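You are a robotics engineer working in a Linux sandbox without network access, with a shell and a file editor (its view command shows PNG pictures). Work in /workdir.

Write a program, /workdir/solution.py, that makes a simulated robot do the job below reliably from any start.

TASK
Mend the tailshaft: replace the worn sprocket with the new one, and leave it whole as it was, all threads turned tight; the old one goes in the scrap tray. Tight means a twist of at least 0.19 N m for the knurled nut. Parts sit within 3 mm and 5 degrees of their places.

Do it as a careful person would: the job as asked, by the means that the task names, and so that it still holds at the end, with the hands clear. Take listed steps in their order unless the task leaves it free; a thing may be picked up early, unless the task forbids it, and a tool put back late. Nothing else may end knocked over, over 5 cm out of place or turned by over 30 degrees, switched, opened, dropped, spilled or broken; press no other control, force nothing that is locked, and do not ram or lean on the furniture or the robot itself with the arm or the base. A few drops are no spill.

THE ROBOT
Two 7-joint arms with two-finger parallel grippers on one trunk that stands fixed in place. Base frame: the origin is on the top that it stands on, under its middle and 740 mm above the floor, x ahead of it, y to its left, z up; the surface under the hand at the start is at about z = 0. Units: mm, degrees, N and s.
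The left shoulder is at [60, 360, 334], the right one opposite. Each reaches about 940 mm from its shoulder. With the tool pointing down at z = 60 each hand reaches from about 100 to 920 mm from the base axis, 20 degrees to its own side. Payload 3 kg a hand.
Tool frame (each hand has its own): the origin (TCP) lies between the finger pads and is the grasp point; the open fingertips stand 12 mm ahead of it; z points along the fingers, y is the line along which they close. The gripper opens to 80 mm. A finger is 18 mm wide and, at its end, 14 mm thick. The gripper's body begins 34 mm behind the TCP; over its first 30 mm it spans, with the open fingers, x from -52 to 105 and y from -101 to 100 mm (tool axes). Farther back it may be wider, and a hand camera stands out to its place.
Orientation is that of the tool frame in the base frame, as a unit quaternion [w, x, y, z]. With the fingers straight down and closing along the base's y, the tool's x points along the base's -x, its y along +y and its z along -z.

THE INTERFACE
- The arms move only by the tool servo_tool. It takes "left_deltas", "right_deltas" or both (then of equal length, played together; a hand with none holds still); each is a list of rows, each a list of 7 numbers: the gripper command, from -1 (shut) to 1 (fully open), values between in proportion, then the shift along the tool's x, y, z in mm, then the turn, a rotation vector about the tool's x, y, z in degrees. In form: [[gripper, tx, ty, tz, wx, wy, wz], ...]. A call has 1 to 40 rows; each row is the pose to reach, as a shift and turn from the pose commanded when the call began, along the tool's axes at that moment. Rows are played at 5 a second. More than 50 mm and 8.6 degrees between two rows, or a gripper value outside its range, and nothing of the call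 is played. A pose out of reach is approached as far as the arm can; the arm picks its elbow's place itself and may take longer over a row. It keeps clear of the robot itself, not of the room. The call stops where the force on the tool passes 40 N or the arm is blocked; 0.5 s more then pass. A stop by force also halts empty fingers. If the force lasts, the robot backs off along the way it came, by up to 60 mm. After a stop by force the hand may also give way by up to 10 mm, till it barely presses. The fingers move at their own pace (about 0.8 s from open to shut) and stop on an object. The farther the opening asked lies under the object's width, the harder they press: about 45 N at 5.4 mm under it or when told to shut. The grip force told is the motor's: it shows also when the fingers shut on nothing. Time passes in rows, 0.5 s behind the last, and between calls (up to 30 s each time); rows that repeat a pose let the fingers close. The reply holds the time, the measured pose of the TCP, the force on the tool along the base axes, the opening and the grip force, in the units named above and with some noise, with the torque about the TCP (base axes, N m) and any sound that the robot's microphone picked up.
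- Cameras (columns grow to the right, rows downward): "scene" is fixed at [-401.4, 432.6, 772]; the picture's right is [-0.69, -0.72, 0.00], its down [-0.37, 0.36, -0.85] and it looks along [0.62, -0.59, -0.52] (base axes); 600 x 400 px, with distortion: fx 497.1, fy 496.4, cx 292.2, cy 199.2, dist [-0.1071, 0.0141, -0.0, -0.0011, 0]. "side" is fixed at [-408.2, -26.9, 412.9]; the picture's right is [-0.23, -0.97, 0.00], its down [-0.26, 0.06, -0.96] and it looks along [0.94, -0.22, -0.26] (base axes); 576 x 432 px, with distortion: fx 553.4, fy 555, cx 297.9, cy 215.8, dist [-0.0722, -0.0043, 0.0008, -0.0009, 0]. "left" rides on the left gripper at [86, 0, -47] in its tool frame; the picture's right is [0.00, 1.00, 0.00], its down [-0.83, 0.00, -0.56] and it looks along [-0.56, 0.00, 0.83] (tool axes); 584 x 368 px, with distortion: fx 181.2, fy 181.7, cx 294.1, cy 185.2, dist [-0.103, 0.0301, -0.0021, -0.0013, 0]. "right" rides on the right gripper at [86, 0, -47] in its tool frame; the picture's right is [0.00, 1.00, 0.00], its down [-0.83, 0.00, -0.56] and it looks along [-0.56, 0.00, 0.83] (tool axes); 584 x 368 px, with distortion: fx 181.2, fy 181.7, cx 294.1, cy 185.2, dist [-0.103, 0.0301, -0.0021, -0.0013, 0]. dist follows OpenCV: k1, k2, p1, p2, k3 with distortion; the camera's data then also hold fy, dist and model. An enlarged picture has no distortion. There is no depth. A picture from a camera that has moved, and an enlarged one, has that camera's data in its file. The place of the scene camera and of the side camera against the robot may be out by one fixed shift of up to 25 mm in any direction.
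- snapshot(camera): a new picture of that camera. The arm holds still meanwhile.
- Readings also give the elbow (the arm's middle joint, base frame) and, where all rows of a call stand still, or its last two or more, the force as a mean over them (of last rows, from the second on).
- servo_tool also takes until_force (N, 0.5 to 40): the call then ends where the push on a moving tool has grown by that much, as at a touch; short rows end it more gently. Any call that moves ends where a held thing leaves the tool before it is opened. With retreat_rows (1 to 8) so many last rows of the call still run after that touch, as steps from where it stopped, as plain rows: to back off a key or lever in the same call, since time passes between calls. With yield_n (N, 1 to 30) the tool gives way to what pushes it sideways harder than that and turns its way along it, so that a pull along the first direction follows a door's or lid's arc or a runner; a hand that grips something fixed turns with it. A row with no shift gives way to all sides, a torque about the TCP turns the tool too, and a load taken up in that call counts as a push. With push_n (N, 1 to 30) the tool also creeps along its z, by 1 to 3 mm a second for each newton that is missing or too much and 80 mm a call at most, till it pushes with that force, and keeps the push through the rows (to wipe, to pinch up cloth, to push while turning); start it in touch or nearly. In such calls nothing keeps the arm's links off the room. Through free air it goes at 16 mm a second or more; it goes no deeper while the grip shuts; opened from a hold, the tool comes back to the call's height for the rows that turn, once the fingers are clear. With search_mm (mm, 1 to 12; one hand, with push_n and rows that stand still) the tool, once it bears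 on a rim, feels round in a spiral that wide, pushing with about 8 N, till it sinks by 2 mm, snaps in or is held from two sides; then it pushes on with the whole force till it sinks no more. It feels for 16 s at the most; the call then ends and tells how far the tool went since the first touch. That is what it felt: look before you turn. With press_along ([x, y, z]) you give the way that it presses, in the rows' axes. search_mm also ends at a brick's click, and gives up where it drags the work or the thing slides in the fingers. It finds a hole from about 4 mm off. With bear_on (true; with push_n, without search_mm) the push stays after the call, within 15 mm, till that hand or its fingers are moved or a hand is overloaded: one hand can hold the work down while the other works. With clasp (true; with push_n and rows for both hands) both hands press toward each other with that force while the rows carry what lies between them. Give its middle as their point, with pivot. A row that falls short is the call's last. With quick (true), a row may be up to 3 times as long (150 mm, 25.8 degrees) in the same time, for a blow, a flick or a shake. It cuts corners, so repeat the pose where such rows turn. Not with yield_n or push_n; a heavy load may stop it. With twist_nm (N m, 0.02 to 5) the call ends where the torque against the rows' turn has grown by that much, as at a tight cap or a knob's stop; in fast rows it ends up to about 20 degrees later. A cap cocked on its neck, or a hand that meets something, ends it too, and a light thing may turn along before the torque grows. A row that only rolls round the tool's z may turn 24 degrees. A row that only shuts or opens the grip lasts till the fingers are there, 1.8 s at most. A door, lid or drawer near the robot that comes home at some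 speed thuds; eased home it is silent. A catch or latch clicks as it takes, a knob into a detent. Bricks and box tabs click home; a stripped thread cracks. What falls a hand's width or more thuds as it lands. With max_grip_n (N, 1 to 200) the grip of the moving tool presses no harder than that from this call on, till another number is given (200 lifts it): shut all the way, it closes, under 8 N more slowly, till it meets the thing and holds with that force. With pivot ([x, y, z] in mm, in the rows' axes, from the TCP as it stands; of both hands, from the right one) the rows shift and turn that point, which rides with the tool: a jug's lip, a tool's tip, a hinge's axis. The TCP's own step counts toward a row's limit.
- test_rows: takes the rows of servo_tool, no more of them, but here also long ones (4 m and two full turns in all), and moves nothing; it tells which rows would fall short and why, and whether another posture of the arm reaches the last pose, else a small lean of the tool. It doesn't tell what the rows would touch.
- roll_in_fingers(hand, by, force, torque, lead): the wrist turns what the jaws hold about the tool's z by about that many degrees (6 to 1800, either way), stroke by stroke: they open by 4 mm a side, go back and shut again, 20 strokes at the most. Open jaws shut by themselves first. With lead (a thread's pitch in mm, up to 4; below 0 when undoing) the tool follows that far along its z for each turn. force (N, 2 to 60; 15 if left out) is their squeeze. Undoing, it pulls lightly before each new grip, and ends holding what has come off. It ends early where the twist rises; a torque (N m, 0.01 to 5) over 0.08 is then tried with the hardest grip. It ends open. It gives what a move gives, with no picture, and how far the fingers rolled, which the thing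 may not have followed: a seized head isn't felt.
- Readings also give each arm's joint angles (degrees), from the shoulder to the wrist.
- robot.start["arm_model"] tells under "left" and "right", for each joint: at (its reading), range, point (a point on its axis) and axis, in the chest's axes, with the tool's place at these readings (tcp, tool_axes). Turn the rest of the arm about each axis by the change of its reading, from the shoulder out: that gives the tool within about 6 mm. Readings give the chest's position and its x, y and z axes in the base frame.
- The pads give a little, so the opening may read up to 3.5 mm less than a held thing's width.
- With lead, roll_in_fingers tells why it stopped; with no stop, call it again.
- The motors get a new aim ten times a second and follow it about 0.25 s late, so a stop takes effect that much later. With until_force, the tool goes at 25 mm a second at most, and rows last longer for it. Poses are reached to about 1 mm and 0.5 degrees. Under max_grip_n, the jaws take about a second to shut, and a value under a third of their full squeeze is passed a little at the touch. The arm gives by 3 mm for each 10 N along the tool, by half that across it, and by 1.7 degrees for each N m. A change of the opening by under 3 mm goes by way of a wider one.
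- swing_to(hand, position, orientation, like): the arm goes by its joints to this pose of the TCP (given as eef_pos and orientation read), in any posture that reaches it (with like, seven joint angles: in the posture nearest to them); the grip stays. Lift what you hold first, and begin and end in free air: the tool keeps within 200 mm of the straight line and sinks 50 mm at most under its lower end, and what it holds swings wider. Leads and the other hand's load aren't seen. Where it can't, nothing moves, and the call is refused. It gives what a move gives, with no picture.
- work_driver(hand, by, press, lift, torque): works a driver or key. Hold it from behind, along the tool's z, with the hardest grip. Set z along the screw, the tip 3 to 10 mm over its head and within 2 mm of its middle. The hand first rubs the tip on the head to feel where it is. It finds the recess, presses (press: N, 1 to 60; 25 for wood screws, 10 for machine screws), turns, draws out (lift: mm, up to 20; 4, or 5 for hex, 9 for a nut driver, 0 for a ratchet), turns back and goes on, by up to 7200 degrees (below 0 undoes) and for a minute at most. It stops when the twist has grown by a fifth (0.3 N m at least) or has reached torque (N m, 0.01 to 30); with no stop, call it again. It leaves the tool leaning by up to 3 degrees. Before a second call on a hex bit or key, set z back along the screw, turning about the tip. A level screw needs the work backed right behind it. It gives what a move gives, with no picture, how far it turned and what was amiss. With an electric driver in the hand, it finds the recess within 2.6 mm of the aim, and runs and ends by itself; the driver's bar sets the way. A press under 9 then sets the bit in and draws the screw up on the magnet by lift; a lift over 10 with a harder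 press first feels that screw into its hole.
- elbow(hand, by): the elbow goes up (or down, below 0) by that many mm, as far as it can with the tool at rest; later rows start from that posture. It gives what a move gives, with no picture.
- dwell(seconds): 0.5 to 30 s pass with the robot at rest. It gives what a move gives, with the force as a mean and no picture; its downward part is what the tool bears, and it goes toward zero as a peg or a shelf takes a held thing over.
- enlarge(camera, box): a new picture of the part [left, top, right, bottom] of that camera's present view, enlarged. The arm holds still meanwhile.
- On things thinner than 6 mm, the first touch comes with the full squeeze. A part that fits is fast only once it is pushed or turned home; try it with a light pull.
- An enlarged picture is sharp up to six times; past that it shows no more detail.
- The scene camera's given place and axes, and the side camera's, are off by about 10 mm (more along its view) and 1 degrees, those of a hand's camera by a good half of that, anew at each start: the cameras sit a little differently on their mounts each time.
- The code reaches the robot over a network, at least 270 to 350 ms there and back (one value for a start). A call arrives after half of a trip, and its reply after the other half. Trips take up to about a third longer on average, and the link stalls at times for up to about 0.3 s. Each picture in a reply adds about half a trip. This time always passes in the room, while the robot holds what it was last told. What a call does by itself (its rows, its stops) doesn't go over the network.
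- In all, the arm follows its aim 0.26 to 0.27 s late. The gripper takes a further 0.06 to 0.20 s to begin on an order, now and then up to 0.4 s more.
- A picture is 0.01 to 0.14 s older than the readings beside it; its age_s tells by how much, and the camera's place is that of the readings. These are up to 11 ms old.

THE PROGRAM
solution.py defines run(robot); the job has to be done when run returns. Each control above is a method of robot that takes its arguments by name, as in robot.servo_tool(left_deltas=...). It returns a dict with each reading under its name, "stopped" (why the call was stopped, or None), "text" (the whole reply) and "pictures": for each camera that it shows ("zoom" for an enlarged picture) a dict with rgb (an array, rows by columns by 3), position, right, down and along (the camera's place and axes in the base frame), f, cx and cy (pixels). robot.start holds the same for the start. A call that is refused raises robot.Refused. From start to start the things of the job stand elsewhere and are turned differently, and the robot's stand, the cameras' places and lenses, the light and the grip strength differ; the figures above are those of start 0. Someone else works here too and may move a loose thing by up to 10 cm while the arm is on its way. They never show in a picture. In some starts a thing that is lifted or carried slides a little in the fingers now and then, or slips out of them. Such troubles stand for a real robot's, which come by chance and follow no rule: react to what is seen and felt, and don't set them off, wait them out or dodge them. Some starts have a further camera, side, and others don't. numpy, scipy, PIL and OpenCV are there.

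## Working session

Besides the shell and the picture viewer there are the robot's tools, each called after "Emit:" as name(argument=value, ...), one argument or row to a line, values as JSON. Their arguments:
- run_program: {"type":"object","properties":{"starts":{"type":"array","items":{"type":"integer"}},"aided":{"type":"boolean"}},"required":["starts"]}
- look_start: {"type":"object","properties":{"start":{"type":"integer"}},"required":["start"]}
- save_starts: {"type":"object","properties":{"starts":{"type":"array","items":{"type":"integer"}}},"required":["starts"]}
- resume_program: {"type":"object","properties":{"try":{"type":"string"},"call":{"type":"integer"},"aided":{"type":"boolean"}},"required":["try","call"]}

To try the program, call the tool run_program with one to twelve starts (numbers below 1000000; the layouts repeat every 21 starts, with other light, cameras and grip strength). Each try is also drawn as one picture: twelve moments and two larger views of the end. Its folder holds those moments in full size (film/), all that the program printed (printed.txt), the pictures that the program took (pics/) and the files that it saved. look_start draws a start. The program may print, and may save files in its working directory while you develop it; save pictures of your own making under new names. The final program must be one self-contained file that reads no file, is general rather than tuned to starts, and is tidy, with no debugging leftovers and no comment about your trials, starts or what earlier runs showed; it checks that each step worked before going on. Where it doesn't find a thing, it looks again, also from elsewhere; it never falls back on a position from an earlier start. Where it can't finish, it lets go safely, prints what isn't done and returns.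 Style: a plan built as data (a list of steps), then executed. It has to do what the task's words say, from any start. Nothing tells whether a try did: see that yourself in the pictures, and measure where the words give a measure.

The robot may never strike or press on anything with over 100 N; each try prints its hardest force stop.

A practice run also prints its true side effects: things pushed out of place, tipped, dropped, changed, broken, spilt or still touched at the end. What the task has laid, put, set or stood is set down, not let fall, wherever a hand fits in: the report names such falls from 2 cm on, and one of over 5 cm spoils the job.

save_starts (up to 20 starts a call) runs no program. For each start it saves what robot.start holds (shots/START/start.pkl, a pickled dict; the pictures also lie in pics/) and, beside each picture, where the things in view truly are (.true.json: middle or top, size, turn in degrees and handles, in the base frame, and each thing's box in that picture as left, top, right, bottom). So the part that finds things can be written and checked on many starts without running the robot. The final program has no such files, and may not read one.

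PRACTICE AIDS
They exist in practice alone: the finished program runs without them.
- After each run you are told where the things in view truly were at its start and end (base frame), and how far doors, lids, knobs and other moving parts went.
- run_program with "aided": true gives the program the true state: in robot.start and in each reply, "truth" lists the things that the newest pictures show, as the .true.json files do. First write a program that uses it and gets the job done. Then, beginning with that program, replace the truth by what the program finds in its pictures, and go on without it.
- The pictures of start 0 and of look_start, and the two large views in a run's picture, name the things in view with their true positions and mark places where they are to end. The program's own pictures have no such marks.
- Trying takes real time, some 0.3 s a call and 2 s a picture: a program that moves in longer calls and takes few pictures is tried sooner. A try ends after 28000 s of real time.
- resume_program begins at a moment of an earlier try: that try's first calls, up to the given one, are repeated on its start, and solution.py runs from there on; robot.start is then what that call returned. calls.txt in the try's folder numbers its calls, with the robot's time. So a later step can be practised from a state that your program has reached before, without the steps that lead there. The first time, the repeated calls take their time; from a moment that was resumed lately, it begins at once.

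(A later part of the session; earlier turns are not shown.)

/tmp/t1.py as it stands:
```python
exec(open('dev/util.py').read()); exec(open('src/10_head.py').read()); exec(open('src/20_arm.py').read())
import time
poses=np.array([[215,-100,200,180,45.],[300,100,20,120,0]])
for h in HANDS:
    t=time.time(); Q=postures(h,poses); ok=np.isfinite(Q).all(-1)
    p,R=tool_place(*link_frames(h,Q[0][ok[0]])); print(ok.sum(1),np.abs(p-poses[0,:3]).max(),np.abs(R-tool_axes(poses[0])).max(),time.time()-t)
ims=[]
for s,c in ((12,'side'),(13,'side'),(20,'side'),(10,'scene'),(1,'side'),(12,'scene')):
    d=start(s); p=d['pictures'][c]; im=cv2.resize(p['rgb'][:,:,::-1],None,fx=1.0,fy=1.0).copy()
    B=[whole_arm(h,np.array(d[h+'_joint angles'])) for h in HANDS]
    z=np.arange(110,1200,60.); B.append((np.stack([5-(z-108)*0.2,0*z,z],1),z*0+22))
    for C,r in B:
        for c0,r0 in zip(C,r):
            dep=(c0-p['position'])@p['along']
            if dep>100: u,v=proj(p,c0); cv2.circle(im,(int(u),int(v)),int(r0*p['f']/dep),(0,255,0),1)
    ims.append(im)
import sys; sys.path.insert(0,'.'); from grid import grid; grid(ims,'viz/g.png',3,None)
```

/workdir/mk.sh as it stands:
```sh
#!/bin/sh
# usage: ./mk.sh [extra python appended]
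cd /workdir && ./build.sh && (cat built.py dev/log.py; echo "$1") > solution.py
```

```bash
cd /workdir; cat src/60_vision.py src/70_worker.py
```

```text
# ---------------------------------------------------------------- pictures

def circle(radius, z, count=24):
    return np.column_stack([radius * heading(np.arange(count) * 360 / count), np.full(count, z)])


def patch(xs, ys, z):
    return np.array([[x, y, z] for x in xs for y in ys], float)


def round_edge(radius, z, count):
    """An outline: rows of a point on an edge and of the way that the edge runs there."""
    return np.hstack([circle(radius, z, count), circle(1, 0, count)[:, [1, 0, 2]] * [-1, 1, 0]])


def straight_edges(start, end, z, count, copies):
    """The outline of a straight edge and of its copies round the middle."""
    start, way = np.array([*start, z], float), np.array([*np.subtract(end, start), 0], float)
    turns = np.outer(np.arange(copies), [0, 0, 360 / copies])
    points = from_local(start + np.outer((np.arange(count) + 0.5) / count, way), turns)
    ways = from_local(np.tile(way / np.linalg.norm(way), (count, 1)), turns)
    return np.concatenate([points, ways], 2).reshape(-1, 6)


def outline_of(name):
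    """The edges of a thing's upper faces."""
    if name == SHAFT:
        return np.vstack([straight_edges((-48, 35), (48, 35), PLATE_TOP, 20, 2),
                          straight_edges((50, -33), (50, 33), PLATE_TOP, 12, 2),
                          straight_edges((53, 12), (73, 12), 5, 4, 2), straight_edges((53, -12), (73, -12), 5, 4, 2)])
    part = PARTS[name]
    if part.square:
        edges = [straight_edges((part.bore, -8), (part.bore, 8), part.height, 8, 4)]
    else:
        edges = [round_edge(part.bore, part.height, 32)]
    if name in (WORN, NEW):
        flanks = [straight_edges((30.5, 4.9 * side), (34.5, 2.4 * side), TEETH_TOP, 2, 12) for side in (1, -1)]
        return np.vstack(edges + flanks + [round_edge(HUB_RADIUS, part.height, 24)])
    return np.vstack(edges + [round_edge(part.radius - 0.3 * (name == NUT), part.height, 48)])


def paint_of(name):
    """How a thing looks from afar: rows of a colour, its weight and the points that have it."""
    if name == SHAFT:
        return [("brown", 1.0, circle(31, 58, 12)), ("green", 1.0, circle(23, 78, 8)),
                ("ground", -0.5, circle(20, 40, 4)), ("ground", 0.2, circle(95, 0, 8))]
    if name == TRAY:
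        def frame(a, b, z):
            return np.vstack([patch(np.linspace(-a, a, 5), (-b, b), z), patch((-a, a), (-b / 2, 0, b / 2), z)])
        return [("red", 0.3, frame(45, 32, TRAY_FLOOR)), ("red", 0.7, frame(69, 54, TRAY_RIM)),
                ("red", -0.7, frame(83, 68, TRAY_RIM))]
    if name == LEAFLET:
        xs, (front, ridge, _) = np.linspace(-1, 1, 7) * (LEAFLET_HALF - 8), LEAFLET_SECTION
        face = np.vstack([patch(xs, [y], z) for y, z in front + np.outer((0.04, 0.35, 0.65, 0.96), ridge - front)])
        round_it = np.vstack([patch(xs, [front[0] - 12], 0), patch(xs[[0, -1]] * 1.1, (-90, -50), 0)])
        return [("pale", 0.6, face), ("ground", -1.5, face), ("ground", 0.4, round_it)]
    part = PARTS[name]
    top = circle(0.75 * part.radius, TEETH_TOP if name in (WORN, NEW) else part.height, 8)
    paint = [("ground", -0.8, top), ("ground", 1.0, circle(part.radius + 9 + 0.4 * part.height, 0, 12))]
    return paint + ([("pale", 0.5, top)] if name == NEW else [])


def lattice(spans, step):
    axes = [np.arange(-round(span / step), round(span / step) + 1) * step for span in spans]
    return np.stack(np.meshgrid(*axes, indexing="ij"), -1).reshape(-1, len(spans))


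class View:
    """A picture, with its camera's place put right by mount (shift, turn), and the balls that hide things."""

    def __init__(self, picture, mount, screens):
        self.picture, self.screens = picture, screens
        self.size = np.array(picture["rgb"].shape[1::-1])
        self.focus = np.array([picture["f"], picture.get("fy") or picture["f"]])
        self.middle = np.array([picture["cx"], picture["cy"]])
        self.distortion = np.zeros(5) if picture.get("dist") is None else np.array(picture["dist"], float)
        axes = np.column_stack([picture[key] for key in ("right", "down", "along")])
        self.position = picture["position"] + axes @ mount[:3]
        self.axes = axes @ Rotation.from_rotvec(mount[3:], degrees=True).as_matrix()

    def pixels(self, points):
        local = (points - self.position) @ self.axes
        x, y = (local[..., k] / np.maximum(local[..., 2], 1) for k in (0, 1))
        if self.distortion.any():
            k1, k2, p1, p2, k3 = self.distortion
            r2 = x * x + y * y
            gain = 1 + r2 * (k1 + r2 * (k2 + r2 * k3)) + 2 * (p1 * y + p2 * x)
            x, y = x * gain + p2 * r2, y * gain + p1 * r2
        return np.stack([x, y], -1) * self.focus + self.middle

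    def unscreened(self, points):
        sight, centres = points - self.position, self.screens[:, :3] - self.position
        length = np.linalg.norm(sight, axis=1, keepdims=True)
        ahead = sight / length @ centres.T
        nearest = np.clip(ahead, 0, length)
        return ((centres ** 2).sum(1) + nearest * (nearest - 2 * ahead) > self.screens[:, 3] ** 2).all(1)

    def sees(self, points):
        pixels = self.pixels(points)
        return ((pixels > 2) & (pixels < self.size - 3)).all(1) & self.unscreened(points)

    @cached_property
    def colours(self):
        """Masks of a wide picture, with a blank border. Colours are taken relative to the blue bench."""
        grid = np.mgrid[:self.size[1]:4, :self.size[0]:4][::-1].reshape(2, -1).T + 1.5
        lens = np.array([[self.focus[0], 0, self.middle[0]], [0, self.focus[1], self.middle[1]], [0, 0, 1]])
        flat = cv2.undistortPoints(grid[:, None], lens, self.distortion)[:, 0]
        rays = np.column_stack([flat, np.ones(len(flat))]) @ self.axes.T
        useful = self.unscreened(self.position + 2000 * rays) & (rays[:, 2] < -0.25 * np.linalg.norm(rays, axis=1))
        useful &= grid[:, 1] < 0.85 * self.size[1]  # the gripper's body fills the rest
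        useful = useful.reshape(-(-self.size[1] // 4), -1).repeat(4, 0).repeat(4, 1)[:self.size[1], :self.size[0]]
        r, g, b = np.moveaxis(np.log(cv2.GaussianBlur(self.picture["rgb"].astype(np.float32), (0, 0), 0.6) + 4), 2, 0)
        tones = np.dstack([b - r, g - (r + b) / 2, (r + g + b) / 3])
        blue = tones[useful & (np.abs(tones[..., 1] + 0.01) < 0.08) & (tones[..., 2] > 3.7) & (tones[..., 0] > 0.1)]
        if len(blue) < 2000:
            blue, useful = np.zeros((1, 3)), useful & False
        bench = np.median(blue[blue[:, 0] >= np.percentile(blue[:, 0], 90) - 0.12], axis=0)
        cool, green, light = np.moveaxis(tones - bench, 2, 0)
        red = (cool < -0.6) & (green < -0.13)
        masks = {"any": useful, "red": red, "brown": (cool < -0.55) & (green > -0.06),
                 "green": (green > 0.09) & (cool < -0.12),
                 "ground": red | (cool > -0.15) & (cool < 0.25) & (np.abs(green) < 0.07) & (light > -1),
                 "pale": (cool < -0.2) & (cool > -0.6) & (np.abs(green - 0.04) < 0.08) & (light > 0.1)}
        return {name: np.pad(mask & useful, 1) for name, mask in masks.items()}

    def coloured(self, points, *names):
        columns, rows = np.moveaxis(np.clip(self.pixels(points) + 1.5, 0, self.size + 1).astype(int), -1, 0)
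        return [self.colours[name][rows, columns] for name in names]

    def edges(self, blur):
        """For each pixel, how clearly an edge runs through it, as a vector at twice the edge's angle."""
        image = cv2.GaussianBlur(np.log(self.picture["rgb"].astype(np.float32) + 12), (0, 0), blur)
        dx, dy = (cv2.Sobel(image, -1, *order) * blur / 8 for order in ((1, 0), (0, 1)))
        xx, yy, xy = (dx * dx).sum(2), (dy * dy).sum(2), (dx * dy).sum(2)
        strongest = cv2.dilate(xx + yy, np.ones((2 * int(1.2 * blur + 0.5) + 1,) * 2))
        return np.dstack([yy - xx, -2 * xy]) / (strongest + 0.03 ** 2)[..., None]

    def edge_scores(self, edges, outline, places):
        at, ahead = (self.pixels(placed(points, places))
                     for points in (outline[:, :3], outline[:, :3] + 0.2 * outline[:, 3:]))
        dx, dy = np.moveaxis(ahead - at, -1, 0)
        found = cv2.remap(edges, at.astype(np.float32), None, cv2.INTER_LINEAR)
        return ((found[..., 0] * (dx * dx - dy * dy) + found[..., 1] * 2 * dx * dy) / (dx * dx + dy * dy)).mean(1)

    def match(self, outline, place, reach, turn=0.0, depth=0.0):
        """The place (x, y, z, yaw) near the given one where the outline fits best, and how well (0 to 1).

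        It may shift level by reach, turn by turn, and move along the line of sight by the share depth.
        """
        seen = self.sees(placed(outline[:, :3], place))
        if seen.mean() < 0.6:
            return place, 0.0
        size, outline = np.hypot(*outline[:, :2].T).max(), outline[seen]
        spans = np.array([reach, reach, depth * size, np.radians(turn) * size])
        for step in (max(1.0, size / 22), 0.5, 0.15):
            sight = place[:3] + outline[:, 2].mean() * UP - self.position
            moves = np.array([[1, 0, 0, 0], [0, 1, 0, 0], [*(sight / size), 0], [0, 0, 0, np.degrees(1 / size)]])
            edges = self.edges(max(0.9, max(0.9 * step, 0.4) * self.focus[0] / (sight @ self.axes[:, 2])))
            places = place + lattice(spans, step) @ moves
            scores = np.concatenate([self.edge_scores(edges, outline, some)
                                     for some in np.array_split(places, 1 + len(places) // 2000)])
            place, spans = places[np.argmax(scores)], np.minimum(spans, 1.2 * step)
        return place, scores.max()


def likeness(views, paint, places):
    """How well a paint fits the wide views at each of the places (x, y, yaw)."""
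    scores = np.zeros(len(places))
    for some in np.array_split(np.arange(len(places)), 1 + len(places) // 3000):
        for colour, weight, points in paint:
            spots = from_local(points, places[some])
            hits, seen = sum(np.sum(view.coloured(spots, colour, "any"), -1) for view in views)
            scores[some] += weight * hits / (seen + 0.15 * len(points))
    return scores


def sightings(views, name, area, step, period=0.0):
    """The places (x, y, z, yaw) on the area's cells that look most like a thing, each with its score."""
    paint, cells = paint_of(name), int(step / CELL)
    size = max(np.hypot(*points[:, :2].T).max() for _, _, points in paint)
    turn = np.degrees(step / size) if period else 0.0
    yaws = np.arange(0, period, 1.5 * turn) if period else [0.0]
    spots = GRID[::cells, ::cells][area[::cells, ::cells]]
    places = np.column_stack([np.repeat(spots, len(yaws), 0), np.tile(yaws, len(spots))])
    scores, found = likeness(views, paint, places), []
    while len(places) and len(found) < 4:
        place = first = places[np.argmax(scores)]
        for share in (0.5, 0.2):
            tries = place + lattice([1, 1, bool(period)], 1 / 3) * [step, step, turn] * 3 * share
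            fine = likeness(views, paint, tries)
            place = tries[fine >= fine.max() - 0.01].mean(0)
        found.append((np.insert(place, 2, 0), fine.max()))
        apart = np.hypot(*(places - first)[:, :2].T) > 3 * step
        places, scores = places[apart], scores[apart]
    return sorted(found, key=lambda sighting: -sighting[1])


def fit_mount(sights, centre):
    """A camera's error on its mount, from views of one point; also that point and the worst miss."""
    def misses(values):
        mount, point, result = values[:6], np.append(values[6:], centre[2]), []
        for view, seen_at in sights:
            true = View(view.picture, mount, view.screens)
            mm_a_pixel = np.linalg.norm(point - true.position) / true.focus
            result.append((true.pixels(point) - view.pixels(seen_at)) * mm_a_pixel)
        return np.array(result)

    def residuals(values):
        return np.concatenate([misses(values).ravel() / 0.2, values[:3] / 4, values[3:6] / 0.5])

    values = optimize.least_squares(residuals, np.append(np.zeros(6), centre[:2]), diff_step=1e-4).x
    return values[:6], values[6:], np.abs(misses(values)).max()


# ---------------------------------------------------------------- getting about and finding things

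# turn: the part's yaw less the hand's azimuth.
Hold = namedtuple("Hold", "name hand grasp turn")
CLEAR_MATCH = 0.33
LIKELY = {SHAFT: 0.45, TRAY: 0.5, LEAFLET: 0.6}


def poses_at(spots, z, azimuths, tilt):
    return np.array([[x, y, z, azimuth, tilt] for x, y in spots for azimuth in azimuths], float)


def survey_poses():
    """Sets of high poses for each hand; a picture is taken from one pose of each set."""
    inner, outer = [(240, 190), (290, 190), (240, 250)], [(300, 310), (220, 380), (340, 380)]
    for spots, azimuths, tilt in ((inner, (180, 160, 200), 34), (inner + outer, (180, 150, 210), 0),
                                  (outer, (120, 140, 220, 240), 34), (inner, (90, 120, 240, 270), 25),
                                  ([(100, 190), (140, 230), (60, 170)], (90, 135, 180, 225, 270), 34)):
        for hand, side in zip(HANDS, (1, -1)):
            yield hand, poses_at(spots, 440, azimuths, tilt) * [1, side, 1, side, 1]


class Worker:
    """Moves the arms about, and finds things with the cameras on the hands."""

    def __init__(self, robot):
        self.arms = Arms(robot)
        self.room = Room({hand: self.arms.joints(hand) for hand in HANDS})
        self.planner = Planner(self.room, self.arms)
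        self.first_pictures = {hand: (robot.start["pictures"][hand], self.arms.place(hand)) for hand in HANDS}
        self.mounts, self.hold, self.hand = {}, None, HANDS[0]

    def balls(self, hand):
        balls = tool_balls(self.arms.width(hand))
        if self.hold and self.hold.hand == hand:
            return np.vstack([balls, part_balls(self.hold.name, self.hold.grasp.tilt, grip_offset(self.hold.grasp))])
        return balls

    def check_hold(self):
        if self.hold and self.arms.width(self.hold.hand) < self.hold.grasp.width - 12:
            name, position = self.hold.name, self.arms.place(self.hold.hand)[0]
            self.hold, self.room.places[name] = None, np.array([*position[:2], 0, 0])
            self.room.lost.add(name)
            raise Trouble(f"the {name} has left the fingers")

    def swing(self, hand, joints, pose=None):
        for attempt in range(4):
            routes = list(islice(self.planner.routes(hand, joints, self.balls(hand)), attempt + 1))
            if not routes:
                break
            arrived = all(self.arms.swing(hand, q, pose if q is routes[-1][-1] else None) for q in routes[-1])
            self.check_hold()
            if arrived:
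                return True
        return False

    def retire(self, hand):
        rest = self.planner.rest.get(hand)
        if rest is not None and np.abs(self.arms.joints(hand) - rest).max() > 15 and not self.swing(hand, rest):
            raise Trouble(f"the {hand} arm found no way to its rest")

    def approach(self, stance):
        """Go to the top of a stance's upright line; a stance that the robot cannot take is struck off."""
        self.retire(other(stance.hand))
        self.hand = stance.hand
        if (self.swing(stance.hand, stance.joints, raised(stance.pose, stance.rise))
                and (not stance.rise or self.arms.can_glide(stance.hand, stance.pose))):
            return True
        self.planner.refused.append(stance)
        return False

    def look_from(self, hand, poses):
        return any(self.approach(stance) for stance in self.planner.stances(hand, poses, 0, self.balls(hand))[:4])

    def view_of(self, hand, picture):
        screens = [MAST_BALLS]
        for each in HANDS:
            centres = arm_centres(*link_frames(each, self.arms.joints(each)))
            screens.append(np.column_stack([centres, ARM_RADII + 12])[:-8 if each == hand else None])
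        balls = self.balls(hand)
        balls = balls[np.linalg.norm(balls[:, :3] - CAMERA_AT, axis=1) > 45]
        screens.append(np.column_stack([tool_centres(*self.arms.place(hand), balls), balls[:, 3] + 2]))
        return View(picture, self.mounts.get(hand, np.zeros(6)), np.vstack(screens))

    def wide(self, hand):
        return self.view_of(hand, self.arms.call("snapshot", camera=hand)["pictures"][hand])

    def foreseen(self, hand):
        """The wide view that the hand's camera has now, without taking the picture."""
        picture, (first_position, first_axes) = self.first_pictures[hand]
        position, axes = self.arms.place(hand)
        turn = axes @ first_axes.T
        moved = {key: turn @ picture[key] for key in ("right", "down", "along")}
        return self.view_of(hand, {**picture, **moved,
                                   "position": position + turn @ (picture["position"] - first_position)})

    def close_up(self, hand, points, margin):
        """An enlarged view of the points; None if they are out of sight."""
        view = self.foreseen(hand)
        if view.sees(points).mean() < 0.7:
            return None
        pixels = view.pixels((points[:, None] + circle(margin + 3, 0, 8)).reshape(-1, 3))
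        low, high = pixels.min(0), pixels.max(0)
        half = view.size / 2 * np.clip(((high - low) / view.size).max(), 1 / 6, 0.95)
        middle = np.clip((low + high) / 2, half, view.size - half)
        box = np.concatenate([middle - half, middle + half]).round().astype(int).tolist()
        return self.view_of(hand, self.arms.call("enlarge", camera=hand, box=box)["pictures"]["zoom"])

    def sight(self, hand, name, place, reach, turn=0.0):
        """A close view of a thing, and the place near the given one at which it shows; else None."""
        outline = outline_of(name)
        view = self.close_up(hand, placed(outline[:, :3], place), reach)
        if view:
            found, quality = view.match(outline, place, reach, turn, 0.03 if hand in self.mounts else 0.07)
            if quality > CLEAR_MATCH:
                line = found[:3] + outline[:, 2].mean() * UP - view.position
                found[:3] += line * (place[2] - found[2]) / line[2]
                return view, found
        return None

    def measure(self, hand, name, place, reach):
        seen = self.sight(hand, name, place, reach, 45.0 * PARTS[name].square)
        return seen and seen[1:]

    def likely_places(self, views, name, area):
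        step, period = {LEAFLET: (30, 360), TRAY: (15, 180)}.get(name, (CELL, 0))
        return [place for place, score in sightings(views, name, area, step, period)
                if score > LIKELY.get(name, 0.55)]

    def survey(self):
        """Find the shaft, the new sprocket, the tray, and what stands in the way."""
        room, views = self.room, []

        def take_in(view):
            views.append(view)
            room.add_view(view.coloured(np.dstack([GRID, 0 * GRID[..., 0]]), "ground")[0])

        for hand in HANDS:
            take_in(self.view_of(hand, self.first_pictures[hand][0]))
        for hand, poses in survey_poses():
            if not self.look_from(hand, poses):
                continue
            take_in(self.wide(hand))
            if len(views) < 4:
                continue
            self.take_stock(views)
            if {SHAFT, NEW, TRAY} <= set(room.places) and (room.leaflet is not None or len(views) > 5):
                return
        missing = [name for name in (SHAFT, NEW, TRAY) if name not in room.places]
        if missing:
            raise Trouble("no picture shows the " + " or the ".join(missing))

    def take_stock(self, views):
        room = self.room
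        for place in self.likely_places(views, LEAFLET, room.on_bench(-40) & ~room.seen_low & (room.under_robot > 70))[:1]:
            room.leaflet = place[[0, 1, 3]]
            room.add_view(room.seen_low)
        for place in self.likely_places(views, TRAY, room.on_bench(0))[:1]:
            room.places[TRAY] = place
        for name, top in ((SHAFT, NUT), (NEW, NEW)):
            for place in [] if name in room.places else self.likely_places(views, name, room.vacant(name)):
                place[2] = PARTS[top].seat if name == SHAFT else 0
                hands = sorted(HANDS, key=lambda hand: np.linalg.norm(self.foreseen(hand).position - place[:3]))
                for found, in filter(None, (self.measure(hand, top, place, 22) for hand in hands)):
                    room.places[name] = found
                    break
                if name in room.places:
                    break
        if SHAFT in room.places and NUT not in room.places:
            room.set_shaft(room.places[SHAFT][:2], 0.0)

    def calibrate(self, hand, name):
        """Find how the hand's camera sits, from views of a part from several sides; gives the part's place."""
        place, top, sights, used = self.room.places[name].copy(), PARTS[name].height * UP, [], []
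        for tilt, height in ((30, 120), (45, 45), (0, 45), (0, 45), (45, 45), (20, 60), (0, 70), (35, 80)):
            poses = poses_at([place[:2]], place[2] + top[2] + height, range(0, 360, 15), tilt)
            stances = self.planner.stances(hand, poses, 0, self.balls(hand))
            earlier = [azimuth for each, azimuth in used if each == tilt]
            stances.sort(key=lambda s: s.cost - 0.2 * min([150, *np.abs(wrap(s.pose[3] - earlier))]))
            stance = next((stance for stance in stances[:3] if self.approach(stance)), None)
            if stance is None:
                continue
            self.arms.call("dwell", seconds=0.5)
            seen = self.sight(hand, name, place, 18, 45.0 * PARTS[name].square)
            if seen:
                used.append((tilt, stance.pose[3]))
                sights.append((seen[0], seen[1][:3] + top))
                mount, place[:2], miss = fit_mount(sights, place[:3] + top)
                if len(sights) >= 5 and miss < 0.8:
                    self.mounts[hand] = mount
                    return np.append(place[:3], seen[1][3])
        raise Trouble(f"the views of the {name} from the {hand} hand do not agree")

    def find_on_shaft(self, hand, name):
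        """Where a part sits on the shaft, home or caught higher up; None if it is not there."""
        part, shaft, outline = PARTS[name], self.room.places[SHAFT], outline_of(name)
        heights = [part.seat] + [SHOULDER] * part.square + [THREAD_START] * (name == NUT) + [SHAFT_TOP]
        places = [shaft + [0, 0, height, 0] for height in heights]
        view = self.close_up(hand, np.vstack([placed(outline[:, :3], place) for place in places]), 3)
        if not view:
            return None
        fits = [view.match(outline, place, 2, 45.0 * part.square) for place in places]
        place, quality = max(fits, key=lambda fit: fit[1])
        return np.array([*shaft[:2], *place[2:]]) if quality > CLEAR_MATCH else None

    def find_about(self, hand, name):
        """Where a loose thing lies, by a wide picture and a close one; None if they don't show it."""
        room, last, views = self.room, self.room.places[name], [self.wide(hand)]
        near = np.hypot(*np.moveaxis(GRID - room.places[TRAY][:2], -1, 0)) < 200
        for place in self.likely_places(views, TRAY, near)[:1]:
            if views[0].sees(placed(circle(70, TRAY_RIM), place)).mean() > 0.7:
                room.places[TRAY] = place
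                if name == TRAY:
                    return place
        places = [] if name == TRAY else self.likely_places(views, name, room.vacant(name))
        for place in sorted(places, key=lambda place: np.hypot(*(place - last)[:2])):
            place[2] = TRAY_FLOOR * room.in_tray(place)
            for found in self.measure(hand, name, place, 14) or ():
                return found
        return None

    def search(self, name):
        """Look for a thing that is not where it was thought to be: from here, from above it, from all round."""
        room, last = self.room, self.room.places[name]
        spots = last[:2] + np.vstack([[0, 0], 60 * heading(np.arange(0, 360, 90))])
        lookouts = [(self.hand, None)] + [(self.hand, poses_at(spots, z, azimuths, 30)) for z, azimuths in (
            (230, (180, 210, 150)), (300, (90, 120, 60)), (300, (270, 240, 300)))]
        for hand, poses in lookouts + list(survey_poses()):
            if poses is not None and not self.look_from(hand, poses):
                continue
            found = self.find_about(hand, name)
            if found is None and name != TRAY and np.hypot(*(last - room.places[SHAFT])[:2]) < 80:
                found = self.find_on_shaft(hand, name)
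            if found is not None:
                room.places[name] = found
                room.lost.discard(name)
                return
        raise Lost(f"no picture shows the {name}")
```

```bash
cd /workdir; cat src/80_job.py
```

```text
# ---------------------------------------------------------------- the job

GRIP, TWIST = 30.0, 0.3
NUT_GRASP = grasps_of(NUT)[0]
NUT_TCP = -grip_offset(NUT_GRASP)[2]  # how far the TCP is over the nut's underside
NUT_OPENING = 48.0


class Mender(Worker):
    """Carries out the steps of the plan."""

    def __init__(self, robot):
        super().__init__(robot)
        self.main = None  # the hand that works at the shaft

    def get_ready(self):
        """Choose the hand for the shaft, put the other away, and measure the shaft closely."""
        room, shaft = self.room, self.room.places[SHAFT][:2]
        for hand in HANDS:
            work = [[*shaft, 200], [*shaft, 450], [*(shaft + BASE[other(hand)][:2]) / 2, 550],
                    [*room.places[TRAY][:2], 300], [*room.places[NEW][:2], 300]]
            self.planner.choose_rest(hand, np.array(work))
        rolls = [self.planner.roll(hand, [*shaft, PARTS[NUT].seat + NUT_TCP], 30)[0] for hand in HANDS]
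        if not any(rolls):
            raise Trouble("neither hand has room to turn the nut")
        self.main = min(filter(None, rolls), key=lambda stance: stance.cost).hand
        shaft = self.calibrate(self.main, NUT)[:2]
        for tilt, z in ((34, 260), (45, 230), (20, 300), (0, 280)):
            if self.look_from(self.main, poses_at([shaft], z, range(0, 360, 30), tilt)):
                seen = self.sight(self.main, SHAFT, np.array([*shaft, 0, 0]), 3, 90)
                if seen:
                    return room.set_shaft(shaft, seen[1][3])
        raise Trouble("no picture shows how the shaft's foot is turned")

    def rise_from(self, place):
        if self.room.at_shaft(place):
            return SHAFT_TOP + 16 - place[2]
        return 50.0 if self.room.in_tray(place) else 40.0

    def stances_at(self, hand, name, grasp, place, period):
        """Stances in which the hand has a part at a place, in steps of period from the place's yaw."""
        room, at_shaft = self.room, self.room.at_shaft(place)
        if at_shaft and (hand != self.main or not grasp.fits_shaft):
            return []
        poses = holding_poses(place, place[3] + np.arange(0, 360, period), grasp.tilt, grip_offset(grasp))
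        return self.planner.stances(hand, poses, self.rise_from(place), tool_balls(opening_for(grasp)),
                                    [name] + room.stack() * at_shaft)

    def nut_stance(self, height):
        """The stance for turning the nut, and half the angle of a stroke."""
        position = [*self.room.places[SHAFT][:2], height + NUT_TCP]
        return self.planner.roll(self.main, position, SHAFT_TOP + 16 - height)

    def delivery(self, hold, goal):
        """The best stance in which to let go of a held part at its goal, and its place then; or None."""
        room, (name, hand, grasp, turn) = self.room, hold
        if goal == SHAFT:
            place = room.places[SHAFT] + [0, 0, THREAD_START if name == NUT else PARTS[name].seat, -turn]
            places, period = [place], 90 if PARTS[name].square else 15
        elif goal == TRAY:
            x, y, _, yaw = room.places[TRAY]
            places = [[*spot, 0] for spot in from_local(patch((0, 20, -20), [0], TRAY_FLOOR), (x, y, yaw))]
            period = 5
        else:
            places, period = islice(room.free_spots(name), 12), 15
        best = None
        for rank, place in enumerate(np.array(place) for place in places):
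            stances = self.stances_at(hand, name, grasp, place, period)
            if not stances:
                continue
            cost = stances[0].cost + 2 * rank
            if goal == BENCH and name == NEW:
                onward = self.stances_at(self.main, name, grasps_of(name)[0], place, 15)
                cost += onward[2].cost if len(onward) > 2 else 100
            if best is None or cost < best[0].cost:
                best = stances[0]._replace(cost=cost), np.append(place[:3], stances[0].pose[3] + turn)
            if best[0].cost < 15 + 2 * rank:
                break
        return best

    def best_grasp(self, name, goal, detour):
        """How to take a part: the hold, the stance, and whether that hold gets it to its goal."""
        place = self.room.places[name]
        for hand in (self.main, other(self.main)):
            ways = []
            for rank, grasp in enumerate(grasps_of(name)):
                keyed = goal == SHAFT and grasp.fits_shaft and PARTS[name].square
                for stance in self.stances_at(hand, name, grasp, place, grasp.period)[:4 if keyed else 1]:
                    hold = Hold(name, hand, grasp, place[3] - stance.pose[3])
                    onward = self.delivery(hold, goal)
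                    cost = stance.cost + 2 * rank + (onward[0].cost if onward else detour)
                    ways.append((cost, hold, stance, bool(onward)))
                if ways and min(way[0] for way in ways) < 30:
                    break
            if ways:
                return min(ways, key=lambda way: way[0])[1:]
        raise Trouble(f"no hand has room to take the {name}")

    def slide(self, hand, z, force):
        """Go straight up or down to a height, stopping at a touch; gives how far short the hand ended."""
        pose = self.arms.aimed(hand)
        pose[2] = z
        self.arms.glide(hand, pose, step=10, until_force=force)
        self.check_hold()
        return abs(self.arms.pose(hand)[2] - z)

    def grip(self, hold, force=GRIP):
        self.arms.set_jaws(hold.hand, 0, max_grip_n=force)
        width = self.arms.width(hold.hand)
        if not -5 < width - hold.grasp.width < 3:
            raise Trouble(f"the jaws closed to {width:.0f} mm on the {hold.name}")
        self.hold = hold

    def lift(self, stance):
        hand, top = stance.hand, stance.pose[2] + stance.rise
        for _ in range(3):
            if self.slide(hand, top, 15) < 5:
                del self.room.places[self.hold.name]
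                return
            self.arms.glide(hand, self.arms.pose(hand), settle=3, yield_n=1.5)
        raise Trouble(f"the {self.hold.name} does not lift off")

    def let_go(self, stance, place):
        hold, self.hold = self.hold, None
        self.room.places[hold.name] = place
        self.arms.set_jaws(hold.hand, opening_for(hold.grasp))
        self.slide(hold.hand, stance.pose[2] + stance.rise, 10)

    def pick(self, hold, stance):
        """Take a part up; False if the plan for it has to be made anew."""
        room, arms, (name, hand, grasp, _), pose = self.room, self.arms, hold, stance.pose
        if hand not in self.mounts:
            room.places[name] = self.calibrate(hand, name)
            return False
        if not self.approach(stance):
            return False
        arms.set_jaws(hand, opening_for(grasp))
        if not room.on_shaft(name):
            last = room.places[name]
            for found in self.measure(hand, name, last, 12) or ():
                turned_by = wrap(found[3] - last[3], 90)
                room.places[name] = found
                if np.hypot(*(found - last)[:2]) > 3 or abs(turned_by) > 4:
                    return False
                pose = holding_poses(found, pose[3] + turned_by, grasp.tilt, grip_offset(grasp))[0]
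                break
            else:
                room.lost.add(name)
                return False
        line = [raised(pose, stance.rise - down) for down in np.linspace(0, stance.rise, 2 + int(stance.rise // 10))]
        arms.play(hand, np.array(line), until_force=5)
        if arms.pose(hand)[2] - pose[2] > 2.5:
            self.planner.refused.append(stance)
            raise Trouble(f"the hand met something on its way down to the {name}")
        self.grip(hold)
        self.lift(stance)
        return True

    def set_down(self, goal):
        """Lay the held part on the bench or in the tray; False if the plan for it has to be made anew."""
        room, hold = self.room, self.hold
        stance, place = self.delivery(hold, goal) or (None, None)
        if stance is None:
            raise Trouble(f"there is no room to lay the {hold.name} down")
        if not self.approach(stance):
            return False
        if goal == TRAY and not self.tray_is_there():
            return False
        if self.slide(hold.hand, stance.pose[2] - 1.5, 3) > 7 + 10 * len(room.taken):
            room.taken.append(place[:2])
            self.slide(hold.hand, stance.pose[2] + stance.rise, 10)
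            return False
        room.taken.clear()
        self.let_go(stance, place)
        if goal == TRAY:
            self.confirm(hold.name)
        return True

    def tray_is_there(self):
        last = self.room.places[TRAY]
        if likeness([self.wide(self.hand)], paint_of(TRAY), last[None, [0, 1, 3]])[0] > LIKELY[TRAY]:
            return True
        self.search(TRAY)
        return False

    def confirm(self, name):
        """Look whether a part that was just let go lies where it should."""
        room = self.room
        if room.on_shaft(name):
            found = self.find_on_shaft(self.hand, name)
        else:
            found, = self.measure(self.hand, name, room.places[name], 8) or [None]
        if found is None:
            room.lost.add(name)
        else:
            room.places[name] = found

    def feel_in(self, hand):
        """Feel round for the way on, and push the held part in as far as it goes."""
        pose = self.arms.aimed(hand)
        self.arms.play(hand, np.array([pose, pose]), push_n=8, search_mm=4,
                       press_along=(tool_axes(pose).T @ -UP).tolist())
        self.check_hold()

    def wriggle(self, hand):
        """Turn the held part to and fro under a light push, to bring its square onto the shaft's."""
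        pose, offset = self.arms.aimed(hand), grip_offset(self.hold.grasp)
        middle = pose[:3] + from_local(offset[None], (0, 0, pose[3]))[0]
        poses = holding_poses(middle, pose[3] + 7 * np.sin(np.linspace(0, 2 * np.pi, 25)), pose[4], offset)
        self.arms.play(hand, poses, push_n=4, press_along=(tool_axes(pose).T @ -UP).tolist(), twist_nm=0.3)
        self.check_hold()

    def slide_on(self):
        """Put the held part over the shaft and down to its seat."""
        hold, hand = self.hold, self.hold.hand
        stance, place = self.delivery(hold, SHAFT) or (None, None)
        if stance is None:
            raise Trouble(f"there is no room to fit the {hold.name}")
        if not self.approach(stance):
            return False
        remedies = [self.feel_in] * 2 + [self.wriggle, self.feel_in] * PARTS[hold.name].square
        while self.slide(hand, stance.pose[2] - 1.5, 4) > 6:
            if not remedies:
                raise Trouble(f"the {hold.name} does not go down the shaft")
            remedies.pop(0)(hand)
        self.let_go(stance, place)
        self.confirm(hold.name)
        return True

    def roll_to(self, stance, angle, z=None, opening=None, **options):
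        """Roll the upright hand to an angle from the stance's azimuth; it first goes to z and sets its jaws."""
        hand, pose = stance.hand, self.arms.aimed(stance.hand)
        start = wrap(pose[3] - stance.pose[3])
        angles = np.linspace(start, angle, 1 + int(np.ceil(abs(angle - start) / 23.9)))
        poses = np.array([[*stance.pose[:2], pose[2] if z is None else z, stance.pose[3] + a, 0] for a in angles])
        if opening is not None:
            self.arms.opening[hand] = opening
        return self.arms.play(hand, poses, **options)

    def stroke(self, stance, half, way, z, force, **options):
        """Grip the nut at the height z and turn it one stroke, clockwise if way is 1; it stays gripped."""
        self.hold = None
        self.arms.set_jaws(stance.hand, NUT_OPENING)
        self.roll_to(stance, way * half, z)
        self.grip(Hold(NUT, stance.hand, NUT_GRASP, 0.0), force)
        return self.roll_to(stance, -way * half, **options)

    def nut_is_free(self, hand):
        z = self.arms.aimed(hand)[2]
        free = self.slide(hand, z + 4, 4) < 1.2
        if not free:
            self.slide(hand, z, 20)
        return free

    def go_to_nut(self, height):
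        for _ in range(6):
            stance, half = self.nut_stance(height)
            if stance is None:
                break
            if self.approach(stance):
                return stance, half
        raise Trouble("there is no room to turn the nut")

    def reach_nut(self, height):
        stance, half = self.go_to_nut(height)
        self.arms.set_jaws(stance.hand, NUT_OPENING)
        if self.slide(stance.hand, stance.pose[2], 5) > 2.5:
            raise Trouble("the hand met something on its way down to the nut")
        return stance, half

    def unscrew(self):
        """Run the nut up its thread and lift it off."""
        height = min(self.room.places[NUT][2], THREAD_START)
        stance, half = self.reach_nut(height)
        travel = PITCH * half / 180
        for count in range(int(2 * (THREAD_START - PARTS[NUT].seat) / travel)):
            self.stroke(stance, half, -1, min(height + travel / 2, THREAD_START) + NUT_TCP, 45 if count < 2 else GRIP)
            height = self.room.places[NUT][2] = min(height + travel, THREAD_START)
            if height > THREAD_START - 0.5 and self.nut_is_free(stance.hand):
                return self.lift(stance)
        raise Trouble("the nut does not come off its thread")

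    def start_nut(self):
        """Put the held nut on the shaft and turn it till its thread holds."""
        stance, half = self.go_to_nut(THREAD_START)
        hand = stance.hand
        for _ in range(3):
            self.roll_to(stance, half)
            if self.slide(hand, stance.pose[2] - 1.5, 3) > 3.5:
                self.feel_in(hand)
            self.roll_to(stance, -half, push_n=4)
            self.check_hold()
            height = self.arms.pose(hand)[2] - NUT_TCP
            if not self.nut_is_free(hand):
                self.let_go(stance, self.room.places[SHAFT] + [0, 0, min(height, THREAD_START - 0.3), 0])
                return True
            self.slide(hand, stance.pose[2] + 10, 10)
        raise Trouble("the nut's thread does not take")

    def tighten(self):
        """Run the nut down and turn it tight."""
        height, seat = self.room.places[NUT][2], PARTS[NUT].seat
        stance, half = self.reach_nut(height)
        hand, travel = stance.hand, PITCH * half / 180
        while height - travel > seat + 0.2:
            twisted = self.stroke(stance, half, 1, height - travel / 2 + NUT_TCP, 12, twist_nm=0.12)
            height = self.room.places[NUT][2] = height - travel
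            if twisted:
                break
        self.hold = None
        for _ in range(int(6 * PITCH / travel)):
            self.arms.set_jaws(hand, NUT_OPENING)
            self.roll_to(stance, half, max(height, seat) + NUT_TCP)
            stop = self.arms.twist(hand, min(2 * half, 150), TWIST)
            height -= travel
            if stop and "twist" in stop:
                break
        else:
            raise Trouble("the nut turns on and does not get tight")
        self.slide(hand, stance.pose[2] + stance.rise, 10)
        self.confirm(NUT)
        if NUT in self.room.lost or self.room.places[NUT][2] > seat + 1:
            raise Trouble("the nut is tight but not seen on its seat")

    def is_at(self, name, goal):
        room = self.room
        if name in room.lost or name not in room.places:
            return False
        place = room.places[name]
        if goal == SHAFT:
            return room.at_shaft(place) and place[2] < (THREAD_START if name == NUT else PARTS[name].seat + 1)
        return room.in_tray(place) == (goal == TRAY) and not room.at_shaft(place)

    def recover(self):
        """After a trouble: get the hand clear, with its part if that is loose, and doubt what lay near."""
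        room, arms, hand = self.room, self.arms, self.hand
        here = arms.pose(hand)
        if self.hold and self.hold.name in room.places:
            room.lost.add(self.hold.name)
            self.hold = None
        if not self.hold:
            arms.set_jaws(hand, arms.width(hand) + 16 if arms.width(hand) > 15 else 50)
        top = SHAFT_TOP + 60 if np.hypot(*(here[:2] - room.places[SHAFT][:2])) < 30 else 90
        if here[2] < top:
            self.slide(hand, top, 20)
        room.lost.update(name for name in room.places if name in PARTS and not room.on_shaft(name)
                         and np.hypot(*(room.places[name][:2] - here[:2])) < 30)

    def bring(self, name, goal):
        """Get a part to its goal, by way of the bench where one hold won't do, and again after a mishap."""
        room, troubles, detour, target = self.room, 0, 45, goal
        for _ in range(40):
            try:
                if name in room.lost:
                    self.search(name)
                if self.hold is None and self.is_at(name, goal):
                    return
                if self.hold is None and name == NUT and room.on_shaft(NUT):
                    self.unscrew()
                    target = BENCH
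                elif self.hold is None:
                    hold, stance, direct = self.best_grasp(name, goal, detour)
                    if self.pick(hold, stance):
                        target, detour = (goal, detour) if direct else (BENCH, 2 * detour)
                elif target != SHAFT:
                    self.set_down(target)
                else:
                    self.start_nut() if name == NUT else self.slide_on()
            except Trouble as trouble:
                troubles, target = troubles + 1, BENCH
                if troubles > 6 or isinstance(trouble, Lost):
                    raise
                print(f"Trying again, as {trouble}.")
                with suppress(Trouble):
                    self.recover()
        raise Trouble(f"the {name} did not get there")

    def stand_clear(self):
        """Lay down what is still held, and take both hands away from the work."""
        if self.hold or self.main:
            with suppress(Trouble):
                if self.hold:
                    self.recover()
                for _ in range(5):
                    if self.hold:
                        self.set_down(BENCH)
        for hand in (self.hand, other(self.hand)):
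            with suppress(Trouble):
                self.retire(hand)


OVER_SPROCKET = (NUT, COLLAR, BEARING, SLEEVE, DISC)
PLAN = (
    [("find the things", Mender.survey, ()), ("measure the shaft", Mender.get_ready, ())]
    + [(f"take the {name} off", Mender.bring, (name, BENCH)) for name in OVER_SPROCKET]
    + [(f"lay the {WORN} in the {TRAY}", Mender.bring, (WORN, TRAY))]
    + [(f"put the {name} on", Mender.bring, (name, SHAFT)) for name in (NEW, *reversed(OVER_SPROCKET))]
    + [(f"tighten the {NUT}", Mender.tighten, ())])


def run(robot):
    mender = Mender(robot)
    for index, (_, action, arguments) in enumerate(PLAN):
        try:
            action(mender, *arguments)
        except (Trouble, robot.Refused) as trouble:
            print(f"Stopped, as {trouble}. Not done: " + "; ".join(step[0] for step in PLAN[index:]) + ".")
            break
    else:
        print("The tailshaft is mended.")
    mender.stand_clear()
```

```bash
cd /workdir; ./mk.sh "JPG=1"; cat dev/sv.py dev/sv2.py
```

```text
1591 built.py
exec(open('/workdir/dev/t1.py').read().split("if __name__")[0])
np.set_printoptions(precision=1,suppress=True,linewidth=160)
class FakeRobot:
    def __init__(s,st): s.start=st
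def set_state(w,joints,tool=None,hand=None):
    r=dict(w.arms.reply)
    for h in HANDS:
        r[h+'_joint angles']=joints[h]; p,R=tool_place(*link_frames(h,np.array(joints[h])))
        if h==hand: p,R=tool
        x,y,z,ww=Rotation.from_matrix(R).as_quat(); r[h+'_eef_pos']=p; r[h+'_orientation']=[ww,x,y,z]
    w.arms.reply=r
def views_of(s):
    w=Mender(FakeRobot(start_of(s))); views=[w.view_of(h,w.first_pictures[h][0]) for h in HANDS]
    import os
    if os.path.exists(f'data/sv_{s}.pkl'): L=[e for e in pickle.load(open(f'data/sv_{s}.pkl','rb'))['pics'] if e['pic']['f']<200]
    else: L=[e for e in pickle.load(open(f'data/survey_{s}.pkl','rb')) if e['tag']=='survey']
    for e in L: set_state(w,e['joints'],e['tool'],e['hand']); views.append(w.view_of(e['hand'],e['pic']))
    for v in views: w.room.add_view(v.coloured(np.dstack([GRID,0*GRID[...,0]]),'ground')[0])
    return w,views
def show(v):
    im=v.picture['rgb'][...,::-1].astype('f4'); c={k:m[1:-1,1:-1] for k,m in v.colours.items()}
    o=im*0.6; o[~c['any']]*=0.3
    for k,col in (('ground',(120,40,0)),('pale',(90,90,90)),('red',(0,0,120)),('brown',(0,150,200)),('green',(0,150,0))): o[c[k]]+=col
    return np.clip(o,0,255).astype('u1')
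if __name__=='__main__':
    rows=[]
    for s in (5,9,11,2):
        w,views=views_of(s); rows.append(np.hstack([show(v) for v in views[:4]]))
    cv2.imwrite('viz/a.png',cv2.resize(np.vstack(rows),None,fx=.85,fy=.85,interpolation=cv2.INTER_AREA))
exec(open("/workdir/dev/sv.py").read().rsplit("if __name__",1)[0])
tiles=[]
for s in (0,1,2,3,5,7,8,9,11,13,15,18):
    w,views=views_of(s); T=truth(s); room=w.room; t=time.time()
    f=sightings(views,LEAFLET,room.on_bench(-40)&~room.seen_low&(room.under_robot>70),30,360); L=T.get('leaflet')
    print(s,'leaflet',[(p[[0,1,3]].round().tolist(),round(q,2)) for p,q in f[:2]],'err',L and (np.array(to_local(f[0][0][:2],(*L[0],L[1]))).round(),wrap(f[0][0][3]-L[1]).round(1)),round(time.time()-t,1))
    room.leaflet=f[0][0][[0,1,3]]; room.add_view(room.seen_low)
    f2=sightings(views,TRAY,room.on_bench(0),15,180); L=T['scrap tray']; print('   tray',f2[0][0][:2]-L[0],wrap(f2[0][0][3]-L[1],180).round(1),[round(q,2) for p,q in f2],end=' '); room.places[TRAY]=f2[0][0]
    for n,k in ((SHAFT,NUT),(NEW,NEW)):
        f2=sightings(views,n,room.vacant(n),5); print(n,[((p[:2]-T[k][0]).round().astype(int).tolist(),float(round(q,2))) for p,q in f2[::3]],end=' ')
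    print()
    if s in(2,5,9,11,13,7):
      for v in views[2:4]:
        im=v.picture['rgb'][...,::-1].copy(); P=np.array([[x,*yz] for x in(-210,210) for yz in LEAFLET_SECTION])
        for i,j in((0,1),(1,2),(3,4),(4,5),(0,3),(1,4),(2,5)):
            for u in v.pixels(from_local(np.linspace(P[i],P[j],25),room.leaflet)): cv2.circle(im,tuple(np.clip(u,-9,999).astype(int).tolist()),1,(0,255,255),-1)
        tiles.append(im)
cv2.imwrite('viz/a.png',cv2.resize(np.vstack([np.hstack(tiles[i:i+4]) for i in (0,4,8)]),None,fx=.85,fy=.85,interpolation=cv2.INTER_AREA))
```

Emit:
run_program(
  starts=[5],
  aided=true,
)

```text
start 5: the program ran to its end; ended at 703 s after 358 calls; force stops 0; side effects: none; picture: runs/017_start5/film.png
truly, at the start (base frame, mm): guide disc middle [215.0, -100.0, 32.0], turned -90.0 degrees; new sprocket middle [200.0, 51.0, 14.0], turned -117.0 degrees; guide disc middle [215.0, -100.0, 72.0], turned -90.0 degrees; spacer sleeve middle [215.0, -100.0, 86.0], turned -90.0 degrees; shaft bearing middle [215.0, -100.0, 100.0], turned -90.0 degrees; thrust collar middle [215.0, -100.0, 110.0], turned -90.0 degrees; knurled nut middle [215.0, -100.0, 122.0], turned -90.0 degrees; worn sprocket middle [215.0, -100.0, 52.0], turned -90.0 degrees; scrap tray top [276.0, -343.0, 4.0], turned -110.0 degrees; leaflet middle [548.0, -15.0, 133.0], turned -92.0 degrees; scrap tray middle [276.0, -343.0, 15.0], turned -110.0 degrees
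truly, at the end (base frame, mm): guide disc middle [215.0, -100.0, 32.0], turned -90.0 degrees; new sprocket middle [215.0, -100.0, 52.0], turned 180.0 degrees; guide disc middle [215.0, -100.0, 72.0], turned -90.0 degrees; spacer sleeve middle [215.0, -100.0, 86.0], turned -121.0 degrees; shaft bearing middle [215.0, -100.0, 100.0], turned -105.0 degrees; thrust collar middle [215.0, -100.0, 110.0], turned -61.0 degrees; knurled nut middle [215.0, -100.0, 122.0], turned -6.0 degrees; worn sprocket middle [274.0, -331.0, 18.0], turned -109.0 degrees; scrap tray top [276.0, -343.0, 4.0], turned -110.0 degrees
The tailshaft is mended.
```

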